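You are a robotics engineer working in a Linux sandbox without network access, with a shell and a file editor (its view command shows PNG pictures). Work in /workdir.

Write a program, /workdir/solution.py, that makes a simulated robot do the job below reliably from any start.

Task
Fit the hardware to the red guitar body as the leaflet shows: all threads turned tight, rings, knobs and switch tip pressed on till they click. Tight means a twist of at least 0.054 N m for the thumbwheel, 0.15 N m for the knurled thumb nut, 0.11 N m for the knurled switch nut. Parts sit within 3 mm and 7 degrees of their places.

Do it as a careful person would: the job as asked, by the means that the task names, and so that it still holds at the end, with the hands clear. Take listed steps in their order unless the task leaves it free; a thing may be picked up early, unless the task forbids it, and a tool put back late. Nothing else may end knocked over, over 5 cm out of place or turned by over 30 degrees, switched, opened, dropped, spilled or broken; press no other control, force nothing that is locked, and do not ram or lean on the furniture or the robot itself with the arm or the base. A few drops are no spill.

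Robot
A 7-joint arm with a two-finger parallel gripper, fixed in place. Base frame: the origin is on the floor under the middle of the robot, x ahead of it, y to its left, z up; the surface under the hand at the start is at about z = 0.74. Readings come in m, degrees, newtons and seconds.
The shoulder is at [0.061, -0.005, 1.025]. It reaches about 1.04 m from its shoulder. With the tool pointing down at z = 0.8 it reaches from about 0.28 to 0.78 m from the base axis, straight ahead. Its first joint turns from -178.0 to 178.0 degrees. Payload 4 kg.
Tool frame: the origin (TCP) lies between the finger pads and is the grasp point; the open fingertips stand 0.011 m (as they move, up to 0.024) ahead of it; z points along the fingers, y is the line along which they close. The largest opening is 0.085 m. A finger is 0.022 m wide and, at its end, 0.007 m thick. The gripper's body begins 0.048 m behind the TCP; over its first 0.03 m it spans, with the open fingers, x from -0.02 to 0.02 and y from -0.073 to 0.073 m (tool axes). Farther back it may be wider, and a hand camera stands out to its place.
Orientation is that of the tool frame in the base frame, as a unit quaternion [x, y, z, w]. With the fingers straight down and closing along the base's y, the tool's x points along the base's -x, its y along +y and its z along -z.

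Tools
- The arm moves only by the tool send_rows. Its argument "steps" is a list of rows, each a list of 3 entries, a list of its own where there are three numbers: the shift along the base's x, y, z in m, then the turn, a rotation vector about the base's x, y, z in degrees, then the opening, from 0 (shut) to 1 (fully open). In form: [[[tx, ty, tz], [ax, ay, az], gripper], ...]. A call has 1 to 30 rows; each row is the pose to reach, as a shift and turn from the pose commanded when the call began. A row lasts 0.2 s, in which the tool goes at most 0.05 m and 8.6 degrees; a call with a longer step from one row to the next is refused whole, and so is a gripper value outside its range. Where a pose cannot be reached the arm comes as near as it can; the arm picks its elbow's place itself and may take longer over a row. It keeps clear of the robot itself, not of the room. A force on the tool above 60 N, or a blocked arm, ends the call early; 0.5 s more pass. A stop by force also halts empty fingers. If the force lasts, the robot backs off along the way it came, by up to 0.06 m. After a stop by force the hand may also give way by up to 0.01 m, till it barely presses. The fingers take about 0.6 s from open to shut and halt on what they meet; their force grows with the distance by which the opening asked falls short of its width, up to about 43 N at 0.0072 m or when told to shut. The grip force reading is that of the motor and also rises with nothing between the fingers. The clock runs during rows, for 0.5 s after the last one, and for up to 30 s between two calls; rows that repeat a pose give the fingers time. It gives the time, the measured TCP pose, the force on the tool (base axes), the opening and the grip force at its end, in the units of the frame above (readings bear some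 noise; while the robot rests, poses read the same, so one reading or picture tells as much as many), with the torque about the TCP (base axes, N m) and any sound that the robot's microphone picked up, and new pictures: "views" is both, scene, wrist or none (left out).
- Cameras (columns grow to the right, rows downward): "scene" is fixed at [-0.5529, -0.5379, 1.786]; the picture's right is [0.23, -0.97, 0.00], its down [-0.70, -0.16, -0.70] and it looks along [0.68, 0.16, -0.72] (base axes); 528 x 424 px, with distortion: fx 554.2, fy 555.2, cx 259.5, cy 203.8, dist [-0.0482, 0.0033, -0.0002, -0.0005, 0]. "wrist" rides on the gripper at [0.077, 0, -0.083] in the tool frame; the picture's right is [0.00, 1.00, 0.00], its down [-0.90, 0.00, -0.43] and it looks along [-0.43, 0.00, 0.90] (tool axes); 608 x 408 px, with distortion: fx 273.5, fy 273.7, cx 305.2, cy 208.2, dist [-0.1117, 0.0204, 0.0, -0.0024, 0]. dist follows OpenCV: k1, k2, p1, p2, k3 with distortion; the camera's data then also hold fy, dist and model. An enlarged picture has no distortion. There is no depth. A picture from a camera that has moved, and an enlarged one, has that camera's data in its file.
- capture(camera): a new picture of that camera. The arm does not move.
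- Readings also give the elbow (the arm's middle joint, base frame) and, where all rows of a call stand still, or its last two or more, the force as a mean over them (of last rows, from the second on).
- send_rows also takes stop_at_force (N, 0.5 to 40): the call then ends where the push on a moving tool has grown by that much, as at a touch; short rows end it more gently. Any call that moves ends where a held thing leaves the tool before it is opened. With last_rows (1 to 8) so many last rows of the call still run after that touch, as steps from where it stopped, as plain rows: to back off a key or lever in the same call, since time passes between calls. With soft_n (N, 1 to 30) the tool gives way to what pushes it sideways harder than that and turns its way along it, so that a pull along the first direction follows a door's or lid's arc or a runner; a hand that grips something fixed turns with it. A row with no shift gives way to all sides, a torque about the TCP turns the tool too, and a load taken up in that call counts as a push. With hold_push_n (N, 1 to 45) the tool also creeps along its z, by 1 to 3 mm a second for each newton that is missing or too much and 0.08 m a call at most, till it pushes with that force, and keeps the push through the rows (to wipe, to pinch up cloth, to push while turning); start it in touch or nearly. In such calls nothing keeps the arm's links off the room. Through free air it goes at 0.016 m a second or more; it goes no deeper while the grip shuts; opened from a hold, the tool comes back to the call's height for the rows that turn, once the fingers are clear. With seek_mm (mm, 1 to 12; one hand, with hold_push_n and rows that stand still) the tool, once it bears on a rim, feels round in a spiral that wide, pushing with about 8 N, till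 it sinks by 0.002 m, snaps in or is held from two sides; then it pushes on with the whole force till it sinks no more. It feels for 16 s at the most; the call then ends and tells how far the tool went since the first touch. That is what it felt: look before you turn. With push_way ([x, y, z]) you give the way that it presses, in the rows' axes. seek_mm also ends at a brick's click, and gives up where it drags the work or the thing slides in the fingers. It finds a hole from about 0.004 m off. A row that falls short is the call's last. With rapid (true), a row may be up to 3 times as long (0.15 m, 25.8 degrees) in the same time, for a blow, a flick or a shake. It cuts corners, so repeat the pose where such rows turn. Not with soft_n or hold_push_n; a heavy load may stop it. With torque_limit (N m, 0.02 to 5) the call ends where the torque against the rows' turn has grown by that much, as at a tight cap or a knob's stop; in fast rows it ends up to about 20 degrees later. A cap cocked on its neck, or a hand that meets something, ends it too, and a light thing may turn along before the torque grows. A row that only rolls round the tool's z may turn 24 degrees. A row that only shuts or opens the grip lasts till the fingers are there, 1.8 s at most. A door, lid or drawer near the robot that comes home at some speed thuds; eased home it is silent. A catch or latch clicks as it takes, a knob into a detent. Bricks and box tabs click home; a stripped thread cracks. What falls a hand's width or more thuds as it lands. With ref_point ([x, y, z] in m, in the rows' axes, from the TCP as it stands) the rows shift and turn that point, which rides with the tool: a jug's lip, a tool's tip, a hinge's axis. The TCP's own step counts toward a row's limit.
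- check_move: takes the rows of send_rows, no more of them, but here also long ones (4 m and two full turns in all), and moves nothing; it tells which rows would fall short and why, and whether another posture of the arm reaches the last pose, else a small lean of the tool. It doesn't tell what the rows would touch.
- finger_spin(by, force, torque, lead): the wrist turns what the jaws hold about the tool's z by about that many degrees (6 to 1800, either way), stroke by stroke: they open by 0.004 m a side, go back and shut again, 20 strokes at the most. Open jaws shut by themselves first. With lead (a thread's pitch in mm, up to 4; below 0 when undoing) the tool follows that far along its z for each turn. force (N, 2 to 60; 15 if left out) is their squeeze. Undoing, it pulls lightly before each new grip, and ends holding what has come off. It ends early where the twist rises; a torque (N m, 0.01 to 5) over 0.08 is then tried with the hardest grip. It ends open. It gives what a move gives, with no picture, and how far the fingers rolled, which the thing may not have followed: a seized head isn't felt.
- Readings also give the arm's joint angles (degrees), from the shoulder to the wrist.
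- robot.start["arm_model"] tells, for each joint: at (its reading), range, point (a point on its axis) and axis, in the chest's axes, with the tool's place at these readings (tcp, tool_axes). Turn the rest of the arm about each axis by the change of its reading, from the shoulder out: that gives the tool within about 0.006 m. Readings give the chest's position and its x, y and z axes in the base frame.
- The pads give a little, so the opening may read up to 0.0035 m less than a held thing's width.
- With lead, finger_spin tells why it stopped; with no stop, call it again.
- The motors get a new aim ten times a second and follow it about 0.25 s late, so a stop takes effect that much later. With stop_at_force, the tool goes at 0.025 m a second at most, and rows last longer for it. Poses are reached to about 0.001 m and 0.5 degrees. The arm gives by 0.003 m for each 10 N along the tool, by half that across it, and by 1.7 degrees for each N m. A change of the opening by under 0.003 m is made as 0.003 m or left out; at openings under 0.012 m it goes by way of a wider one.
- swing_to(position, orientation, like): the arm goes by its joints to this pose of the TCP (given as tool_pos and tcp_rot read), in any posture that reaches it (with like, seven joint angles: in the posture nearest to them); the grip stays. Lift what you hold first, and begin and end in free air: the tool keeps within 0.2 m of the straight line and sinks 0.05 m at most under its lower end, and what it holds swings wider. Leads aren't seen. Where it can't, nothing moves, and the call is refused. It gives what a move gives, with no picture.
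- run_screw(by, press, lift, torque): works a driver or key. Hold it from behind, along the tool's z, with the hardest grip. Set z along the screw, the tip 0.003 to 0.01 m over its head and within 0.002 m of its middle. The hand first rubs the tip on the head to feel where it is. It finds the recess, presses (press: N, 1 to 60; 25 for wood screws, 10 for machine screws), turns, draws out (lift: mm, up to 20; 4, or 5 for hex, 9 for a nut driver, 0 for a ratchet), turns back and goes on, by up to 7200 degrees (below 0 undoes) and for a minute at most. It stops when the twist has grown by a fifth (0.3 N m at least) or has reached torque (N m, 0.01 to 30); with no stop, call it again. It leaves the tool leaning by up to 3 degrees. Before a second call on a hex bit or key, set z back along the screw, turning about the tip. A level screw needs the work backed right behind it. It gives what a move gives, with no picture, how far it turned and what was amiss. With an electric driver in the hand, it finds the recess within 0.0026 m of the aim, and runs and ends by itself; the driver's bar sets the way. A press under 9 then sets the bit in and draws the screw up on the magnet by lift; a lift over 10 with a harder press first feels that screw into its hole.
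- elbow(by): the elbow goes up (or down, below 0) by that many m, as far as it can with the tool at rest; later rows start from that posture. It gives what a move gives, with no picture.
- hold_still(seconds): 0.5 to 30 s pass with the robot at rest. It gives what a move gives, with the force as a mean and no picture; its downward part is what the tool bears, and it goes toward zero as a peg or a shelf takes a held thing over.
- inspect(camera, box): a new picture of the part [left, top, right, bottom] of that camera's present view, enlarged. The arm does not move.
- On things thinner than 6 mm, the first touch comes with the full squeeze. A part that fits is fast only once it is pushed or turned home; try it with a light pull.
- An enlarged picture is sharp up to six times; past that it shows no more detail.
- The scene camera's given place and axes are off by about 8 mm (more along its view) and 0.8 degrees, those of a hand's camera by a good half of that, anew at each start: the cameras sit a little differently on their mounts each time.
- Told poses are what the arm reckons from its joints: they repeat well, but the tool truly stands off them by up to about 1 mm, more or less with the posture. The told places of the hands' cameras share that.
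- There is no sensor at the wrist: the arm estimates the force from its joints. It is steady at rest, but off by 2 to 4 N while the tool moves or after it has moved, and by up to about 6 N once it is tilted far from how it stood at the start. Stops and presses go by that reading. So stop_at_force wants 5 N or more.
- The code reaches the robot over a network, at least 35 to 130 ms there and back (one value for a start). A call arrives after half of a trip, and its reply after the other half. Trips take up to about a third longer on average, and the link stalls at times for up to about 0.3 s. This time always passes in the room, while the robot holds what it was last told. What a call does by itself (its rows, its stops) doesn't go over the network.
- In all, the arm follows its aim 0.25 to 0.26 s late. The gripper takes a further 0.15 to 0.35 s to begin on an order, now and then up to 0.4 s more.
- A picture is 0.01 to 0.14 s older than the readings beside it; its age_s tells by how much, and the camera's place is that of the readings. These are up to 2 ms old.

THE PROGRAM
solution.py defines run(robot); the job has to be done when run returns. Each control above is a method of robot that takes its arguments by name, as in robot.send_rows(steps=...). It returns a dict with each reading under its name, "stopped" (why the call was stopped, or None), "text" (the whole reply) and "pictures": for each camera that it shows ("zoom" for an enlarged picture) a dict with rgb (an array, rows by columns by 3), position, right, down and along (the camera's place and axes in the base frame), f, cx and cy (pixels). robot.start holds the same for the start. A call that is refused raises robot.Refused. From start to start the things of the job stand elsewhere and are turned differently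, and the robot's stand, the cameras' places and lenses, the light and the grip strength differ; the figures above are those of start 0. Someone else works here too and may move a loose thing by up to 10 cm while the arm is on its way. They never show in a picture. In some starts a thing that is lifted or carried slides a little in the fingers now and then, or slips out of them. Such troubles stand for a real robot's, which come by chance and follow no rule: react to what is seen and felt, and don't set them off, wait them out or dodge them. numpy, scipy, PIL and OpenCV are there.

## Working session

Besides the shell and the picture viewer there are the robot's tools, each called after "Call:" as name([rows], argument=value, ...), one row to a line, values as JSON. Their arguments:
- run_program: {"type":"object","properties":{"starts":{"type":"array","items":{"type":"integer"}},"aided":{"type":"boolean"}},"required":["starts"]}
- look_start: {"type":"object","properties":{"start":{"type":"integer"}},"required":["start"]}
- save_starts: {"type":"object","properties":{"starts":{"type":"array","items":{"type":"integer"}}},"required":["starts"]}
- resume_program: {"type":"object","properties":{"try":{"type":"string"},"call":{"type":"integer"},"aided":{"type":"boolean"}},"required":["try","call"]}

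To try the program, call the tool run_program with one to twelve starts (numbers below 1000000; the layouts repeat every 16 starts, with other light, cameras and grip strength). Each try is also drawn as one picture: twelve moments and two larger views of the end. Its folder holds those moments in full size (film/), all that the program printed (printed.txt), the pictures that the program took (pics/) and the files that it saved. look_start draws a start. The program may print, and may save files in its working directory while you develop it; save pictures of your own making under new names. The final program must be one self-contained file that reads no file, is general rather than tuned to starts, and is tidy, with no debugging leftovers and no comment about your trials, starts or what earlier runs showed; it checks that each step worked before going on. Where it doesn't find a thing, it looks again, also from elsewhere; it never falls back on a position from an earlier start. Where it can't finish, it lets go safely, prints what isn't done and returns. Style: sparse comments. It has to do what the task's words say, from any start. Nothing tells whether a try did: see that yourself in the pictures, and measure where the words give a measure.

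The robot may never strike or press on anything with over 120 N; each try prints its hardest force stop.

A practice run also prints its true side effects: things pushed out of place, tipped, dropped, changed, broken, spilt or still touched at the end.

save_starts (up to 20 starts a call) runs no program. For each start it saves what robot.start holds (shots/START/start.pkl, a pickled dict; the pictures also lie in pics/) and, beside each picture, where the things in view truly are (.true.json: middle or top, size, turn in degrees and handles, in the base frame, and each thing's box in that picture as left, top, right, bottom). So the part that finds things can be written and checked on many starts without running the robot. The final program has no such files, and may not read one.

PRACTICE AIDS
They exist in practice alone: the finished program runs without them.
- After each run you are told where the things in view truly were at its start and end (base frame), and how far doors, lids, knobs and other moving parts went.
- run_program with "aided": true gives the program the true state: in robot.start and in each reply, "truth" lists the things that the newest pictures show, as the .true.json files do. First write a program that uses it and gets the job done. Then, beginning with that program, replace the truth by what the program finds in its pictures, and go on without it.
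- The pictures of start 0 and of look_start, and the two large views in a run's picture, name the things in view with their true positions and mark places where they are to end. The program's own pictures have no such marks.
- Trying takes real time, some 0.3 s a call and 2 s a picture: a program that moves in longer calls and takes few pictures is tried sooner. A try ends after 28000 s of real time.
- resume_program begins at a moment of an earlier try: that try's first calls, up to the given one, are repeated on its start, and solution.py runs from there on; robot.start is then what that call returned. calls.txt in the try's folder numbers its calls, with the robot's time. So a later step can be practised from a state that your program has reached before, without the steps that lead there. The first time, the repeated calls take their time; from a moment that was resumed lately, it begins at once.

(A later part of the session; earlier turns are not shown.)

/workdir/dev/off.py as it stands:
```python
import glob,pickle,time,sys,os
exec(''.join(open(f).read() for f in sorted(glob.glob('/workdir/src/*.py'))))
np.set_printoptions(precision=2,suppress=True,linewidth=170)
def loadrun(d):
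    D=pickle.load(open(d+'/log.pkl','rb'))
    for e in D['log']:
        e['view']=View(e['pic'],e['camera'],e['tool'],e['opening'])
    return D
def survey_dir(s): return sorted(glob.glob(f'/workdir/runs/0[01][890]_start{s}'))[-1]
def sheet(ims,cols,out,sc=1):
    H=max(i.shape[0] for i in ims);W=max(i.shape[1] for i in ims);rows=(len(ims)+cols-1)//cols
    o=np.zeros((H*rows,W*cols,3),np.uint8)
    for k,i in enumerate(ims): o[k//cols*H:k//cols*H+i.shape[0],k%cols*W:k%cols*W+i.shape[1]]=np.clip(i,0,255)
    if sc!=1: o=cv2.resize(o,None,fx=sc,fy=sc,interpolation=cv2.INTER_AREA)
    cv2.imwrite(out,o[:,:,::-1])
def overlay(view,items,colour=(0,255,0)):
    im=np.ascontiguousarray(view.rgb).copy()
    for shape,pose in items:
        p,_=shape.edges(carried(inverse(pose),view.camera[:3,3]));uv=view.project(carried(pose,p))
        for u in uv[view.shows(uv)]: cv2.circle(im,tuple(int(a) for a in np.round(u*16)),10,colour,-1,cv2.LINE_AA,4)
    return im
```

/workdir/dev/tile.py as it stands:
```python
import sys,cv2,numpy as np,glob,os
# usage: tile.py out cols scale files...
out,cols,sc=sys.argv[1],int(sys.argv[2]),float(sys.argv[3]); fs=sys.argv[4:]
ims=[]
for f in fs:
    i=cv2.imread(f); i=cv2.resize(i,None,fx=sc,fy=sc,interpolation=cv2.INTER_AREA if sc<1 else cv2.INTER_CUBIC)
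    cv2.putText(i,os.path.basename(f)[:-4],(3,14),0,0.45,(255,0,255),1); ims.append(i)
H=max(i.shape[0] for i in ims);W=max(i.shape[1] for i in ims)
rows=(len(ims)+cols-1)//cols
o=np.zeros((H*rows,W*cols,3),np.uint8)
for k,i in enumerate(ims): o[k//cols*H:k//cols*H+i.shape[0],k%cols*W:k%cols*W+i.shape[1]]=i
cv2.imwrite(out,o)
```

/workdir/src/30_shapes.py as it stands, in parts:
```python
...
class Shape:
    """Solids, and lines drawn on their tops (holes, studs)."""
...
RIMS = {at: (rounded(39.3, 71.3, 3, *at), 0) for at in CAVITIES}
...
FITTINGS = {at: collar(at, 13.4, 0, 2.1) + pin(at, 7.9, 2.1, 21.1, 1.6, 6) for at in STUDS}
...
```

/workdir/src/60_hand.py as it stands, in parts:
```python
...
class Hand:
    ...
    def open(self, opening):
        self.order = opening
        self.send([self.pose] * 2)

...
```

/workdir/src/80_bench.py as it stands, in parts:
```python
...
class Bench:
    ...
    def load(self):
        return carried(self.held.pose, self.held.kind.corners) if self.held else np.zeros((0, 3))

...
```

```bash
cd /workdir; grep -v "^  *\(File\|[~^]\)" runs/019_start9/printed.txt | cut -c1-210
```

```text
  #217 send_rows {'stop_at_force': 6} p[-105.31  102.85   23.31] F[-0.6 -0.3  5.6] Tz0.080 w0.0 g45 stop=None {}
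tip 0 0.024236352085016746
  #222 send_rows {'stop_at_force': 6} p[-104.96  103.63   23.41] F[ 1.8 -0.9  1.9] Tz-0.050 w20.0 g0 stop=stopped in row 17: the force on the tool changed by as much  {}
tip 0.02 0.024323642591866063
  #227 send_rows {'stop_at_force': 6} p[-104.96  102.78   22.01] F[ 0.6 -0.3  0.8] Tz0.120 w40.0 g0 stop=stopped in row 17: the force on the tool changed by as much  {}
tip 0.04 0.022641710972974224
  #232 send_rows {'stop_at_force': 6} p[-104.04  102.85   14.91] F[0.2 0.2 1.7] Tz0.240 w72.8 g0 stop=stopped in row 19: the force on the tool changed by as much  {}
tip 0.073 0.015491648765534868
===== pad (-45, 0)
 [235] approach pad [-292.3  -162.      0.37] rot[0.09 0.01 0.62] final=True cost=0.3 tilt=0 open=48 held=[ 0.    0.   24.45]
  #237 send_rows {'stop_at_force': 8} p[-292.24 -161.13  -20.59] F[ 0.2 -0.9  1. ] Tz0.050 w48.8 g0 stop=None {}
 [239] grasp w=36.1 g=42
 [241] check_hold shift [-0.63 -0.49  0.83] rot [ 0.17 -0.71  0.26] w=36.1
 [242] sight_body [ 0.13 -0.77 -0.03] rot[0.   0.   0.14]
  #245 send_rows {'stop_at_force': 7} p[-44.52   0.95  23.91] F[-0.3 -1.2  1.6] Tz0.020 w36.1 g42 stop=None {}
   short 0.5786199524119592 foot [-44.85   0.42  -2.25] rot[-0.19 -0.27  0.23]
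   gauge [ 0.07 -1.28 -1.81] rot[-1.38 -0.38  0.1 ] 0.6399374363920939
== done at call 248 t=1177
===== pad (45, 0)
 [250] approach pad [ 247.67 -141.56    0.46] rot[ -0.01  -0.11 177.44] final=True cost=0.3 tilt=0 open=48 held=[ 0.    0.   24.45]
  #252 send_rows {'stop_at_force': 8} p[ 249.03 -141.32  -17.69] F[-1.8 -1.4  1.7] Tz-0.040 w48.8 g0 stop=stopped in row 12: the force on the tool changed by as much  {}
Traceback (most recent call last):
<run_path>.Lost: the fingers met something beside the pad
===== black pickup (-45, 0)
 [258] approach pickup [-364.82 -120.96    0.09] rot[-0.05 -0.06 79.82] final=True cost=0.3 tilt=0 open=49 held=[ 0.    0.   35.89]
  #260 send_rows {'stop_at_force': 8} p[-364.48 -120.55  -10.49] F[ 1.  -1.2  0.8] Tz0.010 w48.8 g0 stop=None {}
 [262] grasp w=38.1 g=46
 [265] check_hold shift [-0.35  0.82 -0.01] rot [ 0.3   0.02 -0.1 ] w=38.1
 [266] sight_body [-0.12 -0.74 -0.03] rot[0.   0.   0.07]
  #269 send_rows {'stop_at_force': 7} p[-45.36  -1.31  23.51] F[ 0.6 -0.1  0.8] Tz0.040 w38.1 g46 stop=None {}
   short 0.8314494601468602 foot [-44.91  -0.6  -11.97] rot[ 0.09  0.1  -0.08]
   gauge [-0.24 -1.27  0.11] rot[0.39 0.38 0.04] 0.8613500715559953
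== done at call 272 t=1220
===== silver pickup (45, 0)
 [274] approach pickup [ 331.62 -164.49    0.26] rot[-0.05 -0.09 55.92] final=True cost=0.6 tilt=0 open=49 held=[ 0.    0.   35.89]
  #276 send_rows {'stop_at_force': 8} p[ 331.15 -164.35   -9.89] F[0.8 0.5 1.1] Tz0.100 w49.3 g0 stop=None {}
 [278] grasp w=38.1 g=44
 [280] check_hold shift [-0.18  0.41  0.02] rot [-0.06 -0.2   0.28] w=38.1
 [281] sight_body [-0.4  -0.48  0.07] rot[0.   0.   0.05]
  #284 send_rows {'stop_at_force': 7} p[44.58 -1.06 23.01] F[ 0.8 -0.4 -2.1] Tz0.120 w38.1 g44 stop=None {}
   short 0.9002094981830517 foot [ 45.26  -0.2  -13.12] rot[   0.05    0.04 -179.89]
   gauge [-0.83  0.81 -4.54] rot[  3.01  -1.46 179.88] 0.6699685777428669
== done at call 287 t=1246
===== ring (-45, 0)
 [289] approach ring [-294.9    -9.14    0.07] rot[ 0.04  0.03 26.71] final=True cost=0.0 tilt=0 open=59 held=[ 0.    0.   22.64]
  #291 send_rows {'stop_at_force': 8} p[-295.53   -9.24  -23.19] F[0.9 0.1 1.2] Tz0.140 w59.2 g0 stop=None {}
 [293] grasp w=48.0 g=55
 [295] check_hold shift [ 0.16 -0.02 -0.63] rot [-0.44 -0.02  0.27] w=48.0
 [296] sight_body [ 0.11 -0.71  0.04] rot[0.   0.   0.06]
  #299 send_rows {'stop_at_force': 7} p[-44.59  -0.53  24.21] F[1.5 0.9 3.2] Tz0.110 w48.0 g54 stop=None {}
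   short 1.6906482779617014 foot [-44.63   0.16   1.66] rot[ 0.13 -0.14 -0.01]
   gauge [ 0.35 -0.72  1.66] rot[ 0.17 -0.05  0.08] 0.9219233386876576
  #306 send_rows {'stop_at_force': 7} p[-44.3   -0.11  22.91] F[ 0.4 -0.2  6.4] Tz0.020 w73.7 g1 stop=None {}
  #307 send_rows {'hold_push_n': 10} p[-44.45   0.32  22.71] F[-0.2  0.3 10. ] Tz0.010 w73.9 g3 stop=None {}
  #308 send_rows {'hold_push_n': 15} p[-44.66   0.81  23.21] F[-0.8  1.4 14.8] Tz-0.100 w72.4 g5 stop=None {}
  #309 send_rows {'hold_push_n': 20} p[-44.66   1.1   22.81] F[-1.9  2.5 20.2] Tz-0.090 w73.3 g8 stop=None {}
  #310 send_rows {'hold_push_n': 25} p[-44.73   1.31  22.81] F[-2.5  2.3 24.2] Tz-0.100 w73.7 g11 stop=None {}
  #311 send_rows {'hold_push_n': 30} p[-44.59   1.17  20.41] F[-3.2  3.3 25. ] Tz0.090 w76.8 g12 stop=None {'heard': 'snap'}
  #312 send_rows {'hold_push_n': 35} p[-44.52   1.52  21.21] F[-4.1  4.7 34.7] Tz-0.060 w74.8 g16 stop=None {}
  #313 send_rows {'hold_push_n': 40} p[-44.52   1.8   21.01] F[-4.8  5.3 39.6] Tz-0.070 w75.2 g19 stop=None {}
  #314 send_rows {} p[-45.01  -2.51  35.61] F[0.6 0.1 1.6] Tz-0.030 w71.5 g0 stop=stopped in row 3: the held thing left the tool; the commande {}
   gauge [-0.38 -0.25  0.05] rot[ 0.02 -0.03  0.16] 0.8226437622850592
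== done at call 315 t=1300
===== ring (45, 0)
 [317] approach ring [260.38  -3.23   0.24] rot[  0.04  -0.01 176.22] final=True cost=0.3 tilt=0 open=59 held=[ 0.   -0.   22.64]
  #319 send_rows {'stop_at_force': 8} p[260.39  -3.21 -23.49] F[0.9 0.  1.9] Tz0.190 w59.6 g0 stop=None {}
 [321] grasp w=48.0 g=54
 [323] check_hold shift [0.13 0.18 0.03] rot [-0.05  0.04  0.02] w=48.0
 [324] sight_body [-0.25 -0.57  0.03] rot[0.   0.   0.01]
  #327 send_rows {'stop_at_force': 7} p[44.79 -0.28 24.11] F[ 0.9 -0.4  4.4] Tz0.120 w48.0 g53 stop=None {}
   short 1.73979215902971 foot [45.04  0.44  1.38] rot[  -0.34    0.51 -179.96]
   gauge [0.02 0.01 1.66] rot[  -0.29    0.24 -179.97] 0.9645149630940063
  #334 send_rows {'stop_at_force': 7} p[45.07 -0.14 22.61] F[-0.4 -0.5  5. ] Tz0.140 w73.9 g1 stop=None {}
  #335 send_rows {'hold_push_n': 10} p[44.86  0.64 23.21] F[ 0.1 -0.1 10.2] Tz0.130 w71.9 g4 stop=None {}
  #336 send_rows {'hold_push_n': 15} p[44.79  0.85 23.01] F[-1.1 -0.1 15.2] Tz0.140 w72.4 g6 stop=None {}
  #337 send_rows {'hold_push_n': 20} p[44.79  0.99 22.81] F[-0.8  0.5 19. ] Tz0.120 w72.8 g7 stop=None {}
  #338 send_rows {'hold_push_n': 25} p[45.84  5.59 22.71] F[ 1.2 -1.4  1.2] Tz0.190 w73.3 g0 stop=stopped in row 4: the held thing left the tool; the commande {}
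  #339 send_rows {'hold_push_n': 30} p[45.56  6.15 15.51] F[-2.3  4.  30.2] Tz-0.080 w74.4 g16 stop=None {}
  #340 send_rows {'hold_push_n': 35} p[45.77  6.22 15.21] F[-2.9  4.8 34.9] Tz-0.050 w75.2 g19 stop=None {}
  #341 send_rows {'hold_push_n': 40} p[45.77  5.94 15.01] F[-3.4  5.5 39.1] Tz-0.050 w75.7 g22 stop=None {}
  #342 send_rows {} p[44.65 -1.7  35.61] F[-0.1  0.6  0.8] Tz-0.020 w71.3 g0 stop=stopped in row 3: the held thing left the tool; the commande {}
   gauge [-0.84 -0.52  1.19] rot[  -0.11    1.86 -179.6 ] 0.6807706559334907
== done at call 343 t=1350
===== pickguard (48.8, -73.3)
 [346] approach pickguard [272.95 136.91   8.59] rot[-0.07 -0.   -6.41] final=True cost=1.5 tilt=0 open=56 held=[-21.8    3.03  20.35]
  #348 send_rows {'stop_at_force': 8} p[294.17 133.02 -17.39] F[ 1.5 -1.5  0.8] Tz0.030 w56.3 g0 stop=None {}
 [350] grasp w=46.4 g=46
 [352] check_hold shift [-0.08  0.75 -0.09] rot [-0.81  0.12  0.35] w=46.4
 [353] sight_body [ 0.11 -0.72  0.  ] rot[ 0.   -0.   -0.02]
  #356 send_rows {'stop_at_force': 7} p[ 70.48 -75.21  29.01] F[ 0.2 -0.5  1. ] Tz0.070 w46.4 g47 stop=None {}
   short 0.28193818875416105 foot [ 48.58 -73.46   8.83] rot[-0.19  0.16 -0.32]
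   gauge [-0.   -0.9   1.03] rot[-0.99  0.68 -0.44] 0.805594561609832
== done at call 359 t=1377
===== bridge (-89, 0)
 [362] approach bridge [-356.3   163.08   -0.35] rot[-0.06 -0.01 88.95] final=True cost=0.5 tilt=0 open=23 held=[ 0.  0. 26.]
  #364 send_rows {'stop_at_force': 8} p[-357.11  163.36  -20.09] F[-0.2  0.9  2.5] Tz0.080 w22.9 g0 stop=None {}
 [366] grasp w=12.8 g=44
 [368] check_hold shift [ 0.58  0.22 -1.18] rot [1.14 0.48 0.31] w=12.8
 [369] sight_body [ 0.1   1.61 -0.02] rot[-0.  0. -0.]
  #372 send_rows {'stop_at_force': 7} p[-90.06   1.04  44.01] F[-0.7 -0.6  0.6] Tz0.140 w12.8 g45 stop=stopped in row 6: the force on the tool changed by as much a {}
   short 11.711865954507891 foot [-89.65  -1.    18.75] rot[-0.01 -0.09 -0.07]
   gauge [0.58 2.88 4.39] rot[-0.29  0.02  0.32] 0.7384777512658259
== done at call 375 t=1404
===== switch tip (129, 92)
 [377] approach switch tip [262.55  78.05   4.52] rot[-11.16  89.48  11.16] final=False cost=4.4 tilt=0 open=28 held=[ 0.   -8.5  20.32]
  #379 send_rows {'stop_at_force': 8} p[271.32  80.95 -21.39] F[-0.3 -0.2  1.1] Tz0.130 w27.9 g0 stop=None {}
 [381] grasp w=17.2 g=48
 [384] check_hold shift [ 0.22  1.13 -0.19] rot [0.16 0.05 0.16] w=17.2
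  #386 send_rows {'stop_at_force': 7} p[-183.61    5.81   24.91] F[-1.2  1.   5.7] Tz0.040 w17.2 g48 stop=None {}
 [388] set_aside [-191.21    2.8     4.5 ] rot[-11.77  89.44  11.77]
 [390] approach switch tip [-191.78    4.65   50.81] rot[-11.7   89.43  11.7 ] final=False cost=4.0 tilt=0 open=28 held=[ 0.   -8.5  20.32]
  #392 send_rows {'stop_at_force': 8} p[-183.05    6.52   24.91] F[ 0.4 -0.3  1. ] Tz0.130 w27.5 g0 stop=None {}
 [394] grasp w=17.6 g=50
 [396] check_hold shift [-0.19  1.09  0.23] rot [-0.19  0.19  0.42] w=17.6
  #398 send_rows {'stop_at_force': 7} p[-183.68    5.03   25.01] F[1.  0.2 4. ] Tz0.070 w17.6 g51 stop=None {}
 [400] set_aside [-191.21    2.8     4.5 ] rot[-11.77  89.44  11.77]
 [402] approach switch tip [-191.45    3.35   50.85] rot[-11.17  89.48  11.18] final=False cost=4.0 tilt=0 open=28 held=[ 0.   -8.5  20.32]
  #404 send_rows {'stop_at_force': 8} p[-183.05    5.53   25.01] F[1.  0.4 1.6] Tz0.160 w27.5 g0 stop=None {}
 [406] grasp w=17.6 g=52
 [408] check_hold shift [-0.2   0.55  0.68] rot [-0.72  0.31  0.24] w=17.6
  #410 send_rows {'stop_at_force': 7} p[-182.98    6.02   25.11] F[ 1.5 -0.8  1.1] Tz0.110 w17.6 g52 stop=None {}
 [412] set_aside [-191.21    2.8     4.5 ] rot[-11.77  89.44  11.77]
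 [414] approach switch tip [-191.29    3.18   50.88] rot[-11.84  89.41  11.85] final=False cost=4.0 tilt=0 open=28 held=[ 0.   -8.5  20.32]
  #416 send_rows {'stop_at_force': 8} p[-183.19    5.25   24.81] F[ 1.7 -1.4  1. ] Tz0.140 w27.5 g0 stop=None {}
 [418] grasp w=17.6 g=51
 [420] check_hold shift [-0.32  0.29  0.47] rot [-0.8   0.26 -0.02] w=17.6
  #422 send_rows {'stop_at_force': 7} p[-183.26    5.03   24.81] F[0.3 0.6 3.7] Tz0.030 w17.6 g51 stop=None {}
 [424] set_aside [-191.21    2.8     4.5 ] rot[-11.77  89.44  11.77]
Traceback (most recent call last):
<run_path>.Setback: the switch tip cannot be taken upright
===== black knob (-177, -84)
 [428] approach knob [-416.04   81.     -0.14] rot[-0.11 -0.07 -0.  ] final=True cost=0.0 tilt=0 open=36 held=[-0.    0.   26.07]
  #430 send_rows {'stop_at_force': 8} p[-416.41   81.12  -20.59] F[ 0.  -0.1  1.6] Tz0.070 w35.6 g0 stop=None {}
 [432] grasp w=24.9 g=54
 [434] check_hold shift [ 0.44 -0.   -0.01] rot [ 0.07  2.67 -0.02] w=24.9
 [435] sight_body [-0.17  1.01 -0.05] rot[-0. -0. -0.]
  #438 send_rows {'stop_at_force': 7} p[-177.99  -81.58   37.71] F[ 0.2 -0.5  2.1] Tz0.150 w24.9 g54 stop=stopped in row 8: the force on the tool changed by as much a {}
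   short 10.752440069514286 foot [-177.38  -83.52   12.04] rot[ -0.03   0.1  -20.01]
   gauge [0.12 0.79 2.96] rot[ -0.51   1.09 -19.99] 0.11490478771792233
  #445 send_rows {'stop_at_force': 7} p[-176.65  -83.35   37.21] F[ 1.3 -1.3  2. ] Tz-0.060 w0.0 g42 stop=None {}
  #446 send_rows {'hold_push_n': 10} p[-176.79  -82.92   35.41] F[-0.4 -0.2 11.5] Tz-0.030 w0.0 g45 stop=None {}
  #447 send_rows {'hold_push_n': 15} p[-176.79  -82.92   35.41] F[-1.4  0.5 15.8] Tz-0.030 w0.0 g44 stop=None {}
  #448 send_rows {'hold_push_n': 20} p[-176.79  -82.92   35.41] F[-2.5  1.  20. ] Tz-0.030 w0.0 g44 stop=None {}
  #449 send_rows {'hold_push_n': 25} p[-176.79  -82.92   35.31] F[-3.9  1.9 26.6] Tz-0.030 w0.0 g45 stop=None {}
  #450 send_rows {'hold_push_n': 30} p[-176.79  -82.92   35.31] F[-5.5  1.  30.9] Tz-0.030 w0.0 g45 stop=None {}
  #451 send_rows {'hold_push_n': 35} p[-176.79  -82.92   35.31] F[-5.7  2.9 35.1] Tz-0.030 w0.0 g45 stop=None {}
  #452 send_rows {'hold_push_n': 40} p[-176.79  -82.92   35.31] F[-7.1  3.6 41.5] Tz-0.040 w0.0 g45 stop=None {}
   gauge [0.05 0.78 2.24] rot[  1.44   1.05 -19.98] 0.11954911785322601
== done at call 454 t=1530
===== black knob (-134, -113)
 [457] approach knob [328.87 241.83  -0.41] rot[ 0.04  0.   -0.  ] final=False cost=5.0 tilt=20 open=36 held=[-8.33  0.   27.17]
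  #459 send_rows {'stop_at_force': 8} p[328.06 240.61 -18.69] F[0.2 0.2 0.5] Tz0.050 w36.1 g0 stop=None {}
 [461] grasp w=24.9 g=54
 [464] check_hold shift [0.33 0.   0.29] rot [ 0.09 -0.3   0.18] w=24.9
  #466 send_rows {'stop_at_force': 7} p[-105.8   100.51   27.71] F[ 1.1 -0.6  1.8] Tz0.060 w24.9 g54 stop=None {}
 [468] set_aside [-105.  103.   -0.] rot[-0.  0. 30.]
 [470] approach knob [-105.43  103.41   46.03] rot[-0.02 -0.01 30.  ] final=True cost=0.0 tilt=0 open=36 held=[ 0.    0.   26.07]
  #472 send_rows {'stop_at_force': 8} p[-106.09  103.06   26.11] F[ 1.5 -0.9  0.8] Tz-0.030 w35.2 g0 stop=None {}
 [474] grasp w=24.9 g=54
 [476] check_hold shift [ 0.21 -0.53 -0.04] rot [0.16 2.63 0.01] w=24.9
 [477] sight_body [ 0.24 -0.83 -0.03] rot[-0.  0.  0.]
  #480 send_rows {'stop_at_force': 7} p[-134.26 -112.93   29.81] F[ 0.3 -1.4  2. ] Tz-0.010 w24.9 g54 stop=stopped in row 15: the force on the tool changed by as much  {}
   short 2.426183533088755 foot [-133.99 -112.42    3.7 ] rot[ 0.5  -0.48 40.1 ]
   gauge [ 0.12 -0.5   0.8 ] rot[ 0.19  0.02 40.01] 0.7076863408003046
  #487 send_rows {'stop_at_force': 7} p[-134.26 -113.63   40.61] F[-0.4 -0.7  1.3] Tz0.040 w0.0 g45 stop=stopped in row 15: the force on the tool changed by as much  {}
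  #488 send_rows {'hold_push_n': 10} p[-134.19 -113.42   40.31] F[-2.2  0.4  9.9] Tz0.040 w0.0 g44 stop=None {}
  #489 send_rows {'hold_push_n': 15} p[-134.19 -113.42   40.11] F[-3.1  1.  14.7] Tz0.050 w0.0 g45 stop=None {}
  #490 send_rows {'hold_push_n': 20} p[-134.11 -113.35   40.01] F[-4.   1.7 19.4] Tz0.050 w0.0 g45 stop=None {}
  #491 send_rows {'hold_push_n': 25} p[-134.11 -113.35   39.91] F[-5.   2.3 24. ] Tz0.060 w0.0 g45 stop=None {}
  #492 send_rows {'hold_push_n': 30} p[-133.97 -113.91   39.21] F[-5.9  2.6 28.8] Tz0.010 w0.0 g45 stop=None {'heard': 'snap'}
  #493 send_rows {'hold_push_n': 35} p[-133.97 -113.91   39.11] F[-7.   3.3 35.9] Tz0.020 w0.0 g45 stop=None {}
  #494 send_rows {'hold_push_n': 40} p[-133.97 -113.91   39.11] F[-8.   3.8 40.2] Tz0.030 w0.0 g45 stop=None {}
   gauge [ 0.1  -0.31 -1.51] rot[ 3.51 -1.89 39.93] 0.7409383591966353
== done at call 496 t=1609
===== gold knob (-83, -113)
 [498] approach knob [-295.2    90.69    0.01] rot[ 0.04  0.05 -0.  ] final=True cost=0.0 tilt=0 open=36 held=[-0.   -0.   26.07]
  #500 send_rows {'stop_at_force': 8} p[-295.44   90.39  -20.79] F[ 0.4 -0.1  1.7] Tz0.050 w36.1 g0 stop=None {}
 [502] grasp w=24.9 g=54
 [504] check_hold shift [ 0.29 -0.14  0.1 ] rot [0.08 2.43 0.05] w=24.9
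 [505] sight_body [ 0.1  -0.58 -0.06] rot[-0.    0.    0.09]
  #508 send_rows {'stop_at_force': 7} p[ -83.2  -112.72   29.01] F[-1.4 -0.3  5.8] Tz0.070 w24.9 g55 stop=None {}
   short 2.490174566544181 foot [ -83.14 -112.78    3.78] rot[ -0.09   0.21 -20.26]
   gauge [-0.07 -0.23  1.37] rot[ -0.04   0.13 -19.75] 0.8912923344692518
  #515 send_rows {'stop_at_force': 7} p[ -83.13 -113.08   40.71] F[0.5 0.2 1.2] Tz0.140 w0.0 g45 stop=stopped in row 15: the force on the tool changed by as much  {}
  #516 send_rows {'hold_push_n': 10} p[ -82.99 -112.94   40.31] F[-1.2  1.5 10.1] Tz0.100 w0.0 g45 stop=None {}
  #517 send_rows {'hold_push_n': 15} p[ -82.92 -112.86   40.41] F[-2.   2.  14.8] Tz0.090 w0.0 g45 stop=None {}
  #518 send_rows {'hold_push_n': 20} p[ -82.99 -113.08   39.01] F[-2.9  3.  20.4] Tz0.000 w0.0 g45 stop=None {'heard': 'snap'}
  #519 send_rows {'hold_push_n': 25} p[ -83.06 -113.15   38.91] F[-3.3  3.2 24.4] Tz-0.010 w0.0 g45 stop=None {}
  #520 send_rows {'hold_push_n': 30} p[ -83.06 -113.15   38.91] F[-4.   3.8 29. ] Tz-0.010 w0.0 g45 stop=None {}
  #521 send_rows {'hold_push_n': 35} p[ -83.06 -113.15   38.81] F[-4.9  4.5 33.7] Tz-0.010 w0.0 g45 stop=None {}
  #522 send_rows {'hold_push_n': 40} p[ -82.99 -113.08   38.81] F[-5.9  5.5 40.6] Tz0.000 w0.0 g45 stop=None {}
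   gauge [ 0.05 -0.3   0.6 ] rot[  0.03   0.15 -19.97] 0.9040623207887014
== done at call 524 t=1660
===== gold knob (-35, -92)
 [526] approach knob [379.23 -87.82  -0.16] rot[ 0.02 -0.05 -0.  ] final=True cost=0.0 tilt=0 open=36 held=[-0.    0.   26.07]
  #528 send_rows {'stop_at_force': 8} p[379.   -87.64 -20.59] F[ 1.5 -0.9  0.5] Tz0.000 w36.1 g0 stop=None {}
 [530] grasp w=24.9 g=49
 [532] check_hold shift [ 0.48  0.04 -0.15] rot [-0.44  2.8  -0.  ] w=24.9
 [533] sight_body [ 0.04 -0.63 -0.12] rot[-0.    0.    0.04]
  #536 send_rows {'stop_at_force': 7} p[-35.29 -91.31  29.41] F[ 1.  -1.5  5.4] Tz0.100 w24.9 g49 stop=None {}
   short 2.5883237088375 foot [-35.24 -91.52   3.82] rot[-0.03 -0.22 40.07]
   gauge [-0.13 -0.31  1.39] rot[-0.11  0.06 40.04] 0.896538477412538
  #543 send_rows {'stop_at_force': 7} p[-34.93 -92.09  40.91] F[ 0.5 -0.1  1.1] Tz-0.070 w0.0 g45 stop=stopped in row 16: the force on the tool changed by as much  {}
  #544 send_rows {'hold_push_n': 10} p[-34.72 -91.74  40.61] F[-0.9  1.6  9.7] Tz-0.070 w0.0 g45 stop=None {}
  #545 send_rows {'hold_push_n': 15} p[-34.72 -91.74  40.41] F[-1.9  2.8 16.3] Tz-0.070 w0.0 g45 stop=None {}
  #546 send_rows {'hold_push_n': 20} p[-34.65 -91.66  39.91] F[-2.8  3.6 20.9] Tz-0.060 w0.0 g45 stop=None {}
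  #547 send_rows {'hold_push_n': 25} p[-34.58 -91.59  39.81] F[-3.5  4.4 25.1] Tz-0.070 w0.0 g44 stop=None {}
  #548 send_rows {'hold_push_n': 30} p[-34.44 -92.02  39.11] F[-4.3  5.3 29.4] Tz0.040 w0.0 g45 stop=None {'heard': 'snap'}
  #549 send_rows {'hold_push_n': 35} p[-34.44 -92.02  39.01] F[-5.2  6.4 36.4] Tz0.040 w0.0 g44 stop=None {}
  #550 send_rows {'hold_push_n': 40} p[-34.44 -92.02  39.01] F[-5.8  7.1 40.5] Tz0.040 w0.0 g45 stop=None {}
   gauge [ 0.03 -0.18  0.9 ] rot[ 0.1   0.36 39.95] 0.8903598539207292
== done at call 552 t=1713
```

```bash
cd /workdir
cat > dev/v3.py <<'EOF'
exec(open('/workdir/dev/off.py').read())
D=loadrun('/workdir/runs/019_start9');S=pickle.load(open('/workdir/runs/019_start9/state_552.pkl','rb'));body=S['body']
L={e['call']:e['view'] for e in D['log']}
shape=Shape(sum(FITTINGS.values(),[]),RIMS.values())
ims=[overlay(L[c],[(shape,body)]) if o else L[c].rgb for c,o in((250,0),(369,1),(435,1),(434,0),(504,0),(505,1),(375,0),(441,0),(248,0))]
sheet(ims,3,'/workdir/v/a.png',.85)
EOF
python3 dev/v3.py
```

```text
(no output)
```

View /workdir/v/a.png

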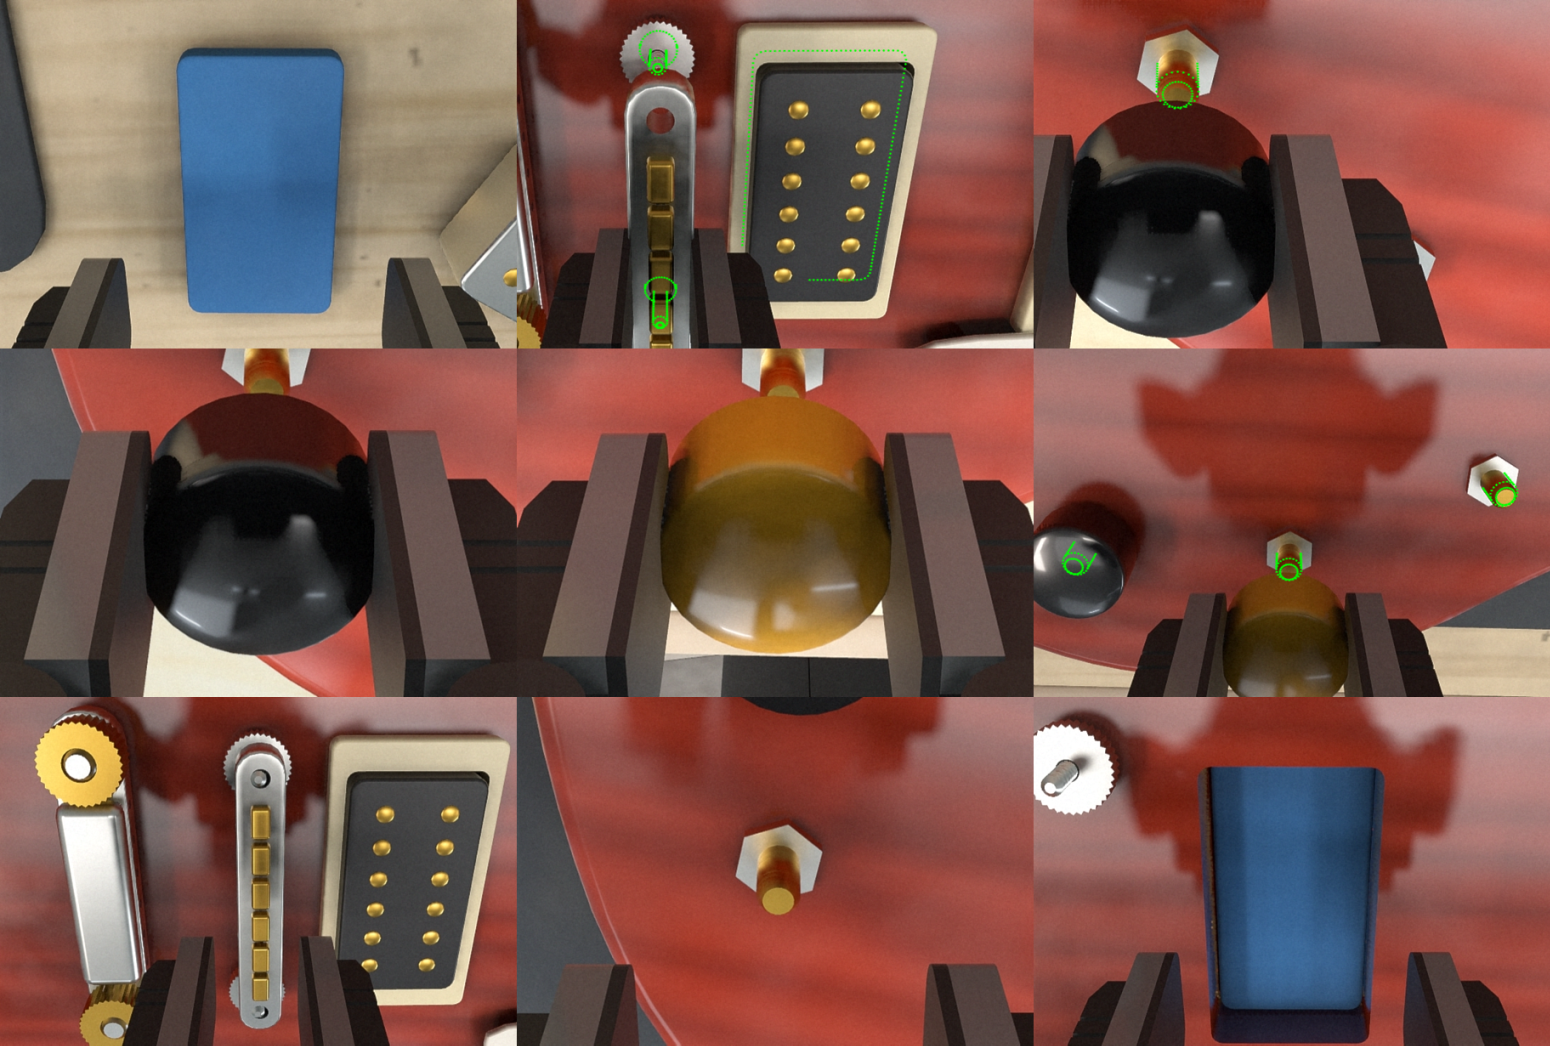

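```bash
cd /workdir && python3 dev/tile.py v/a.png 2 1.0 $(ls runs/019_start9/pics/*zoom.png | tail -4)
```

```text
(no output)
```

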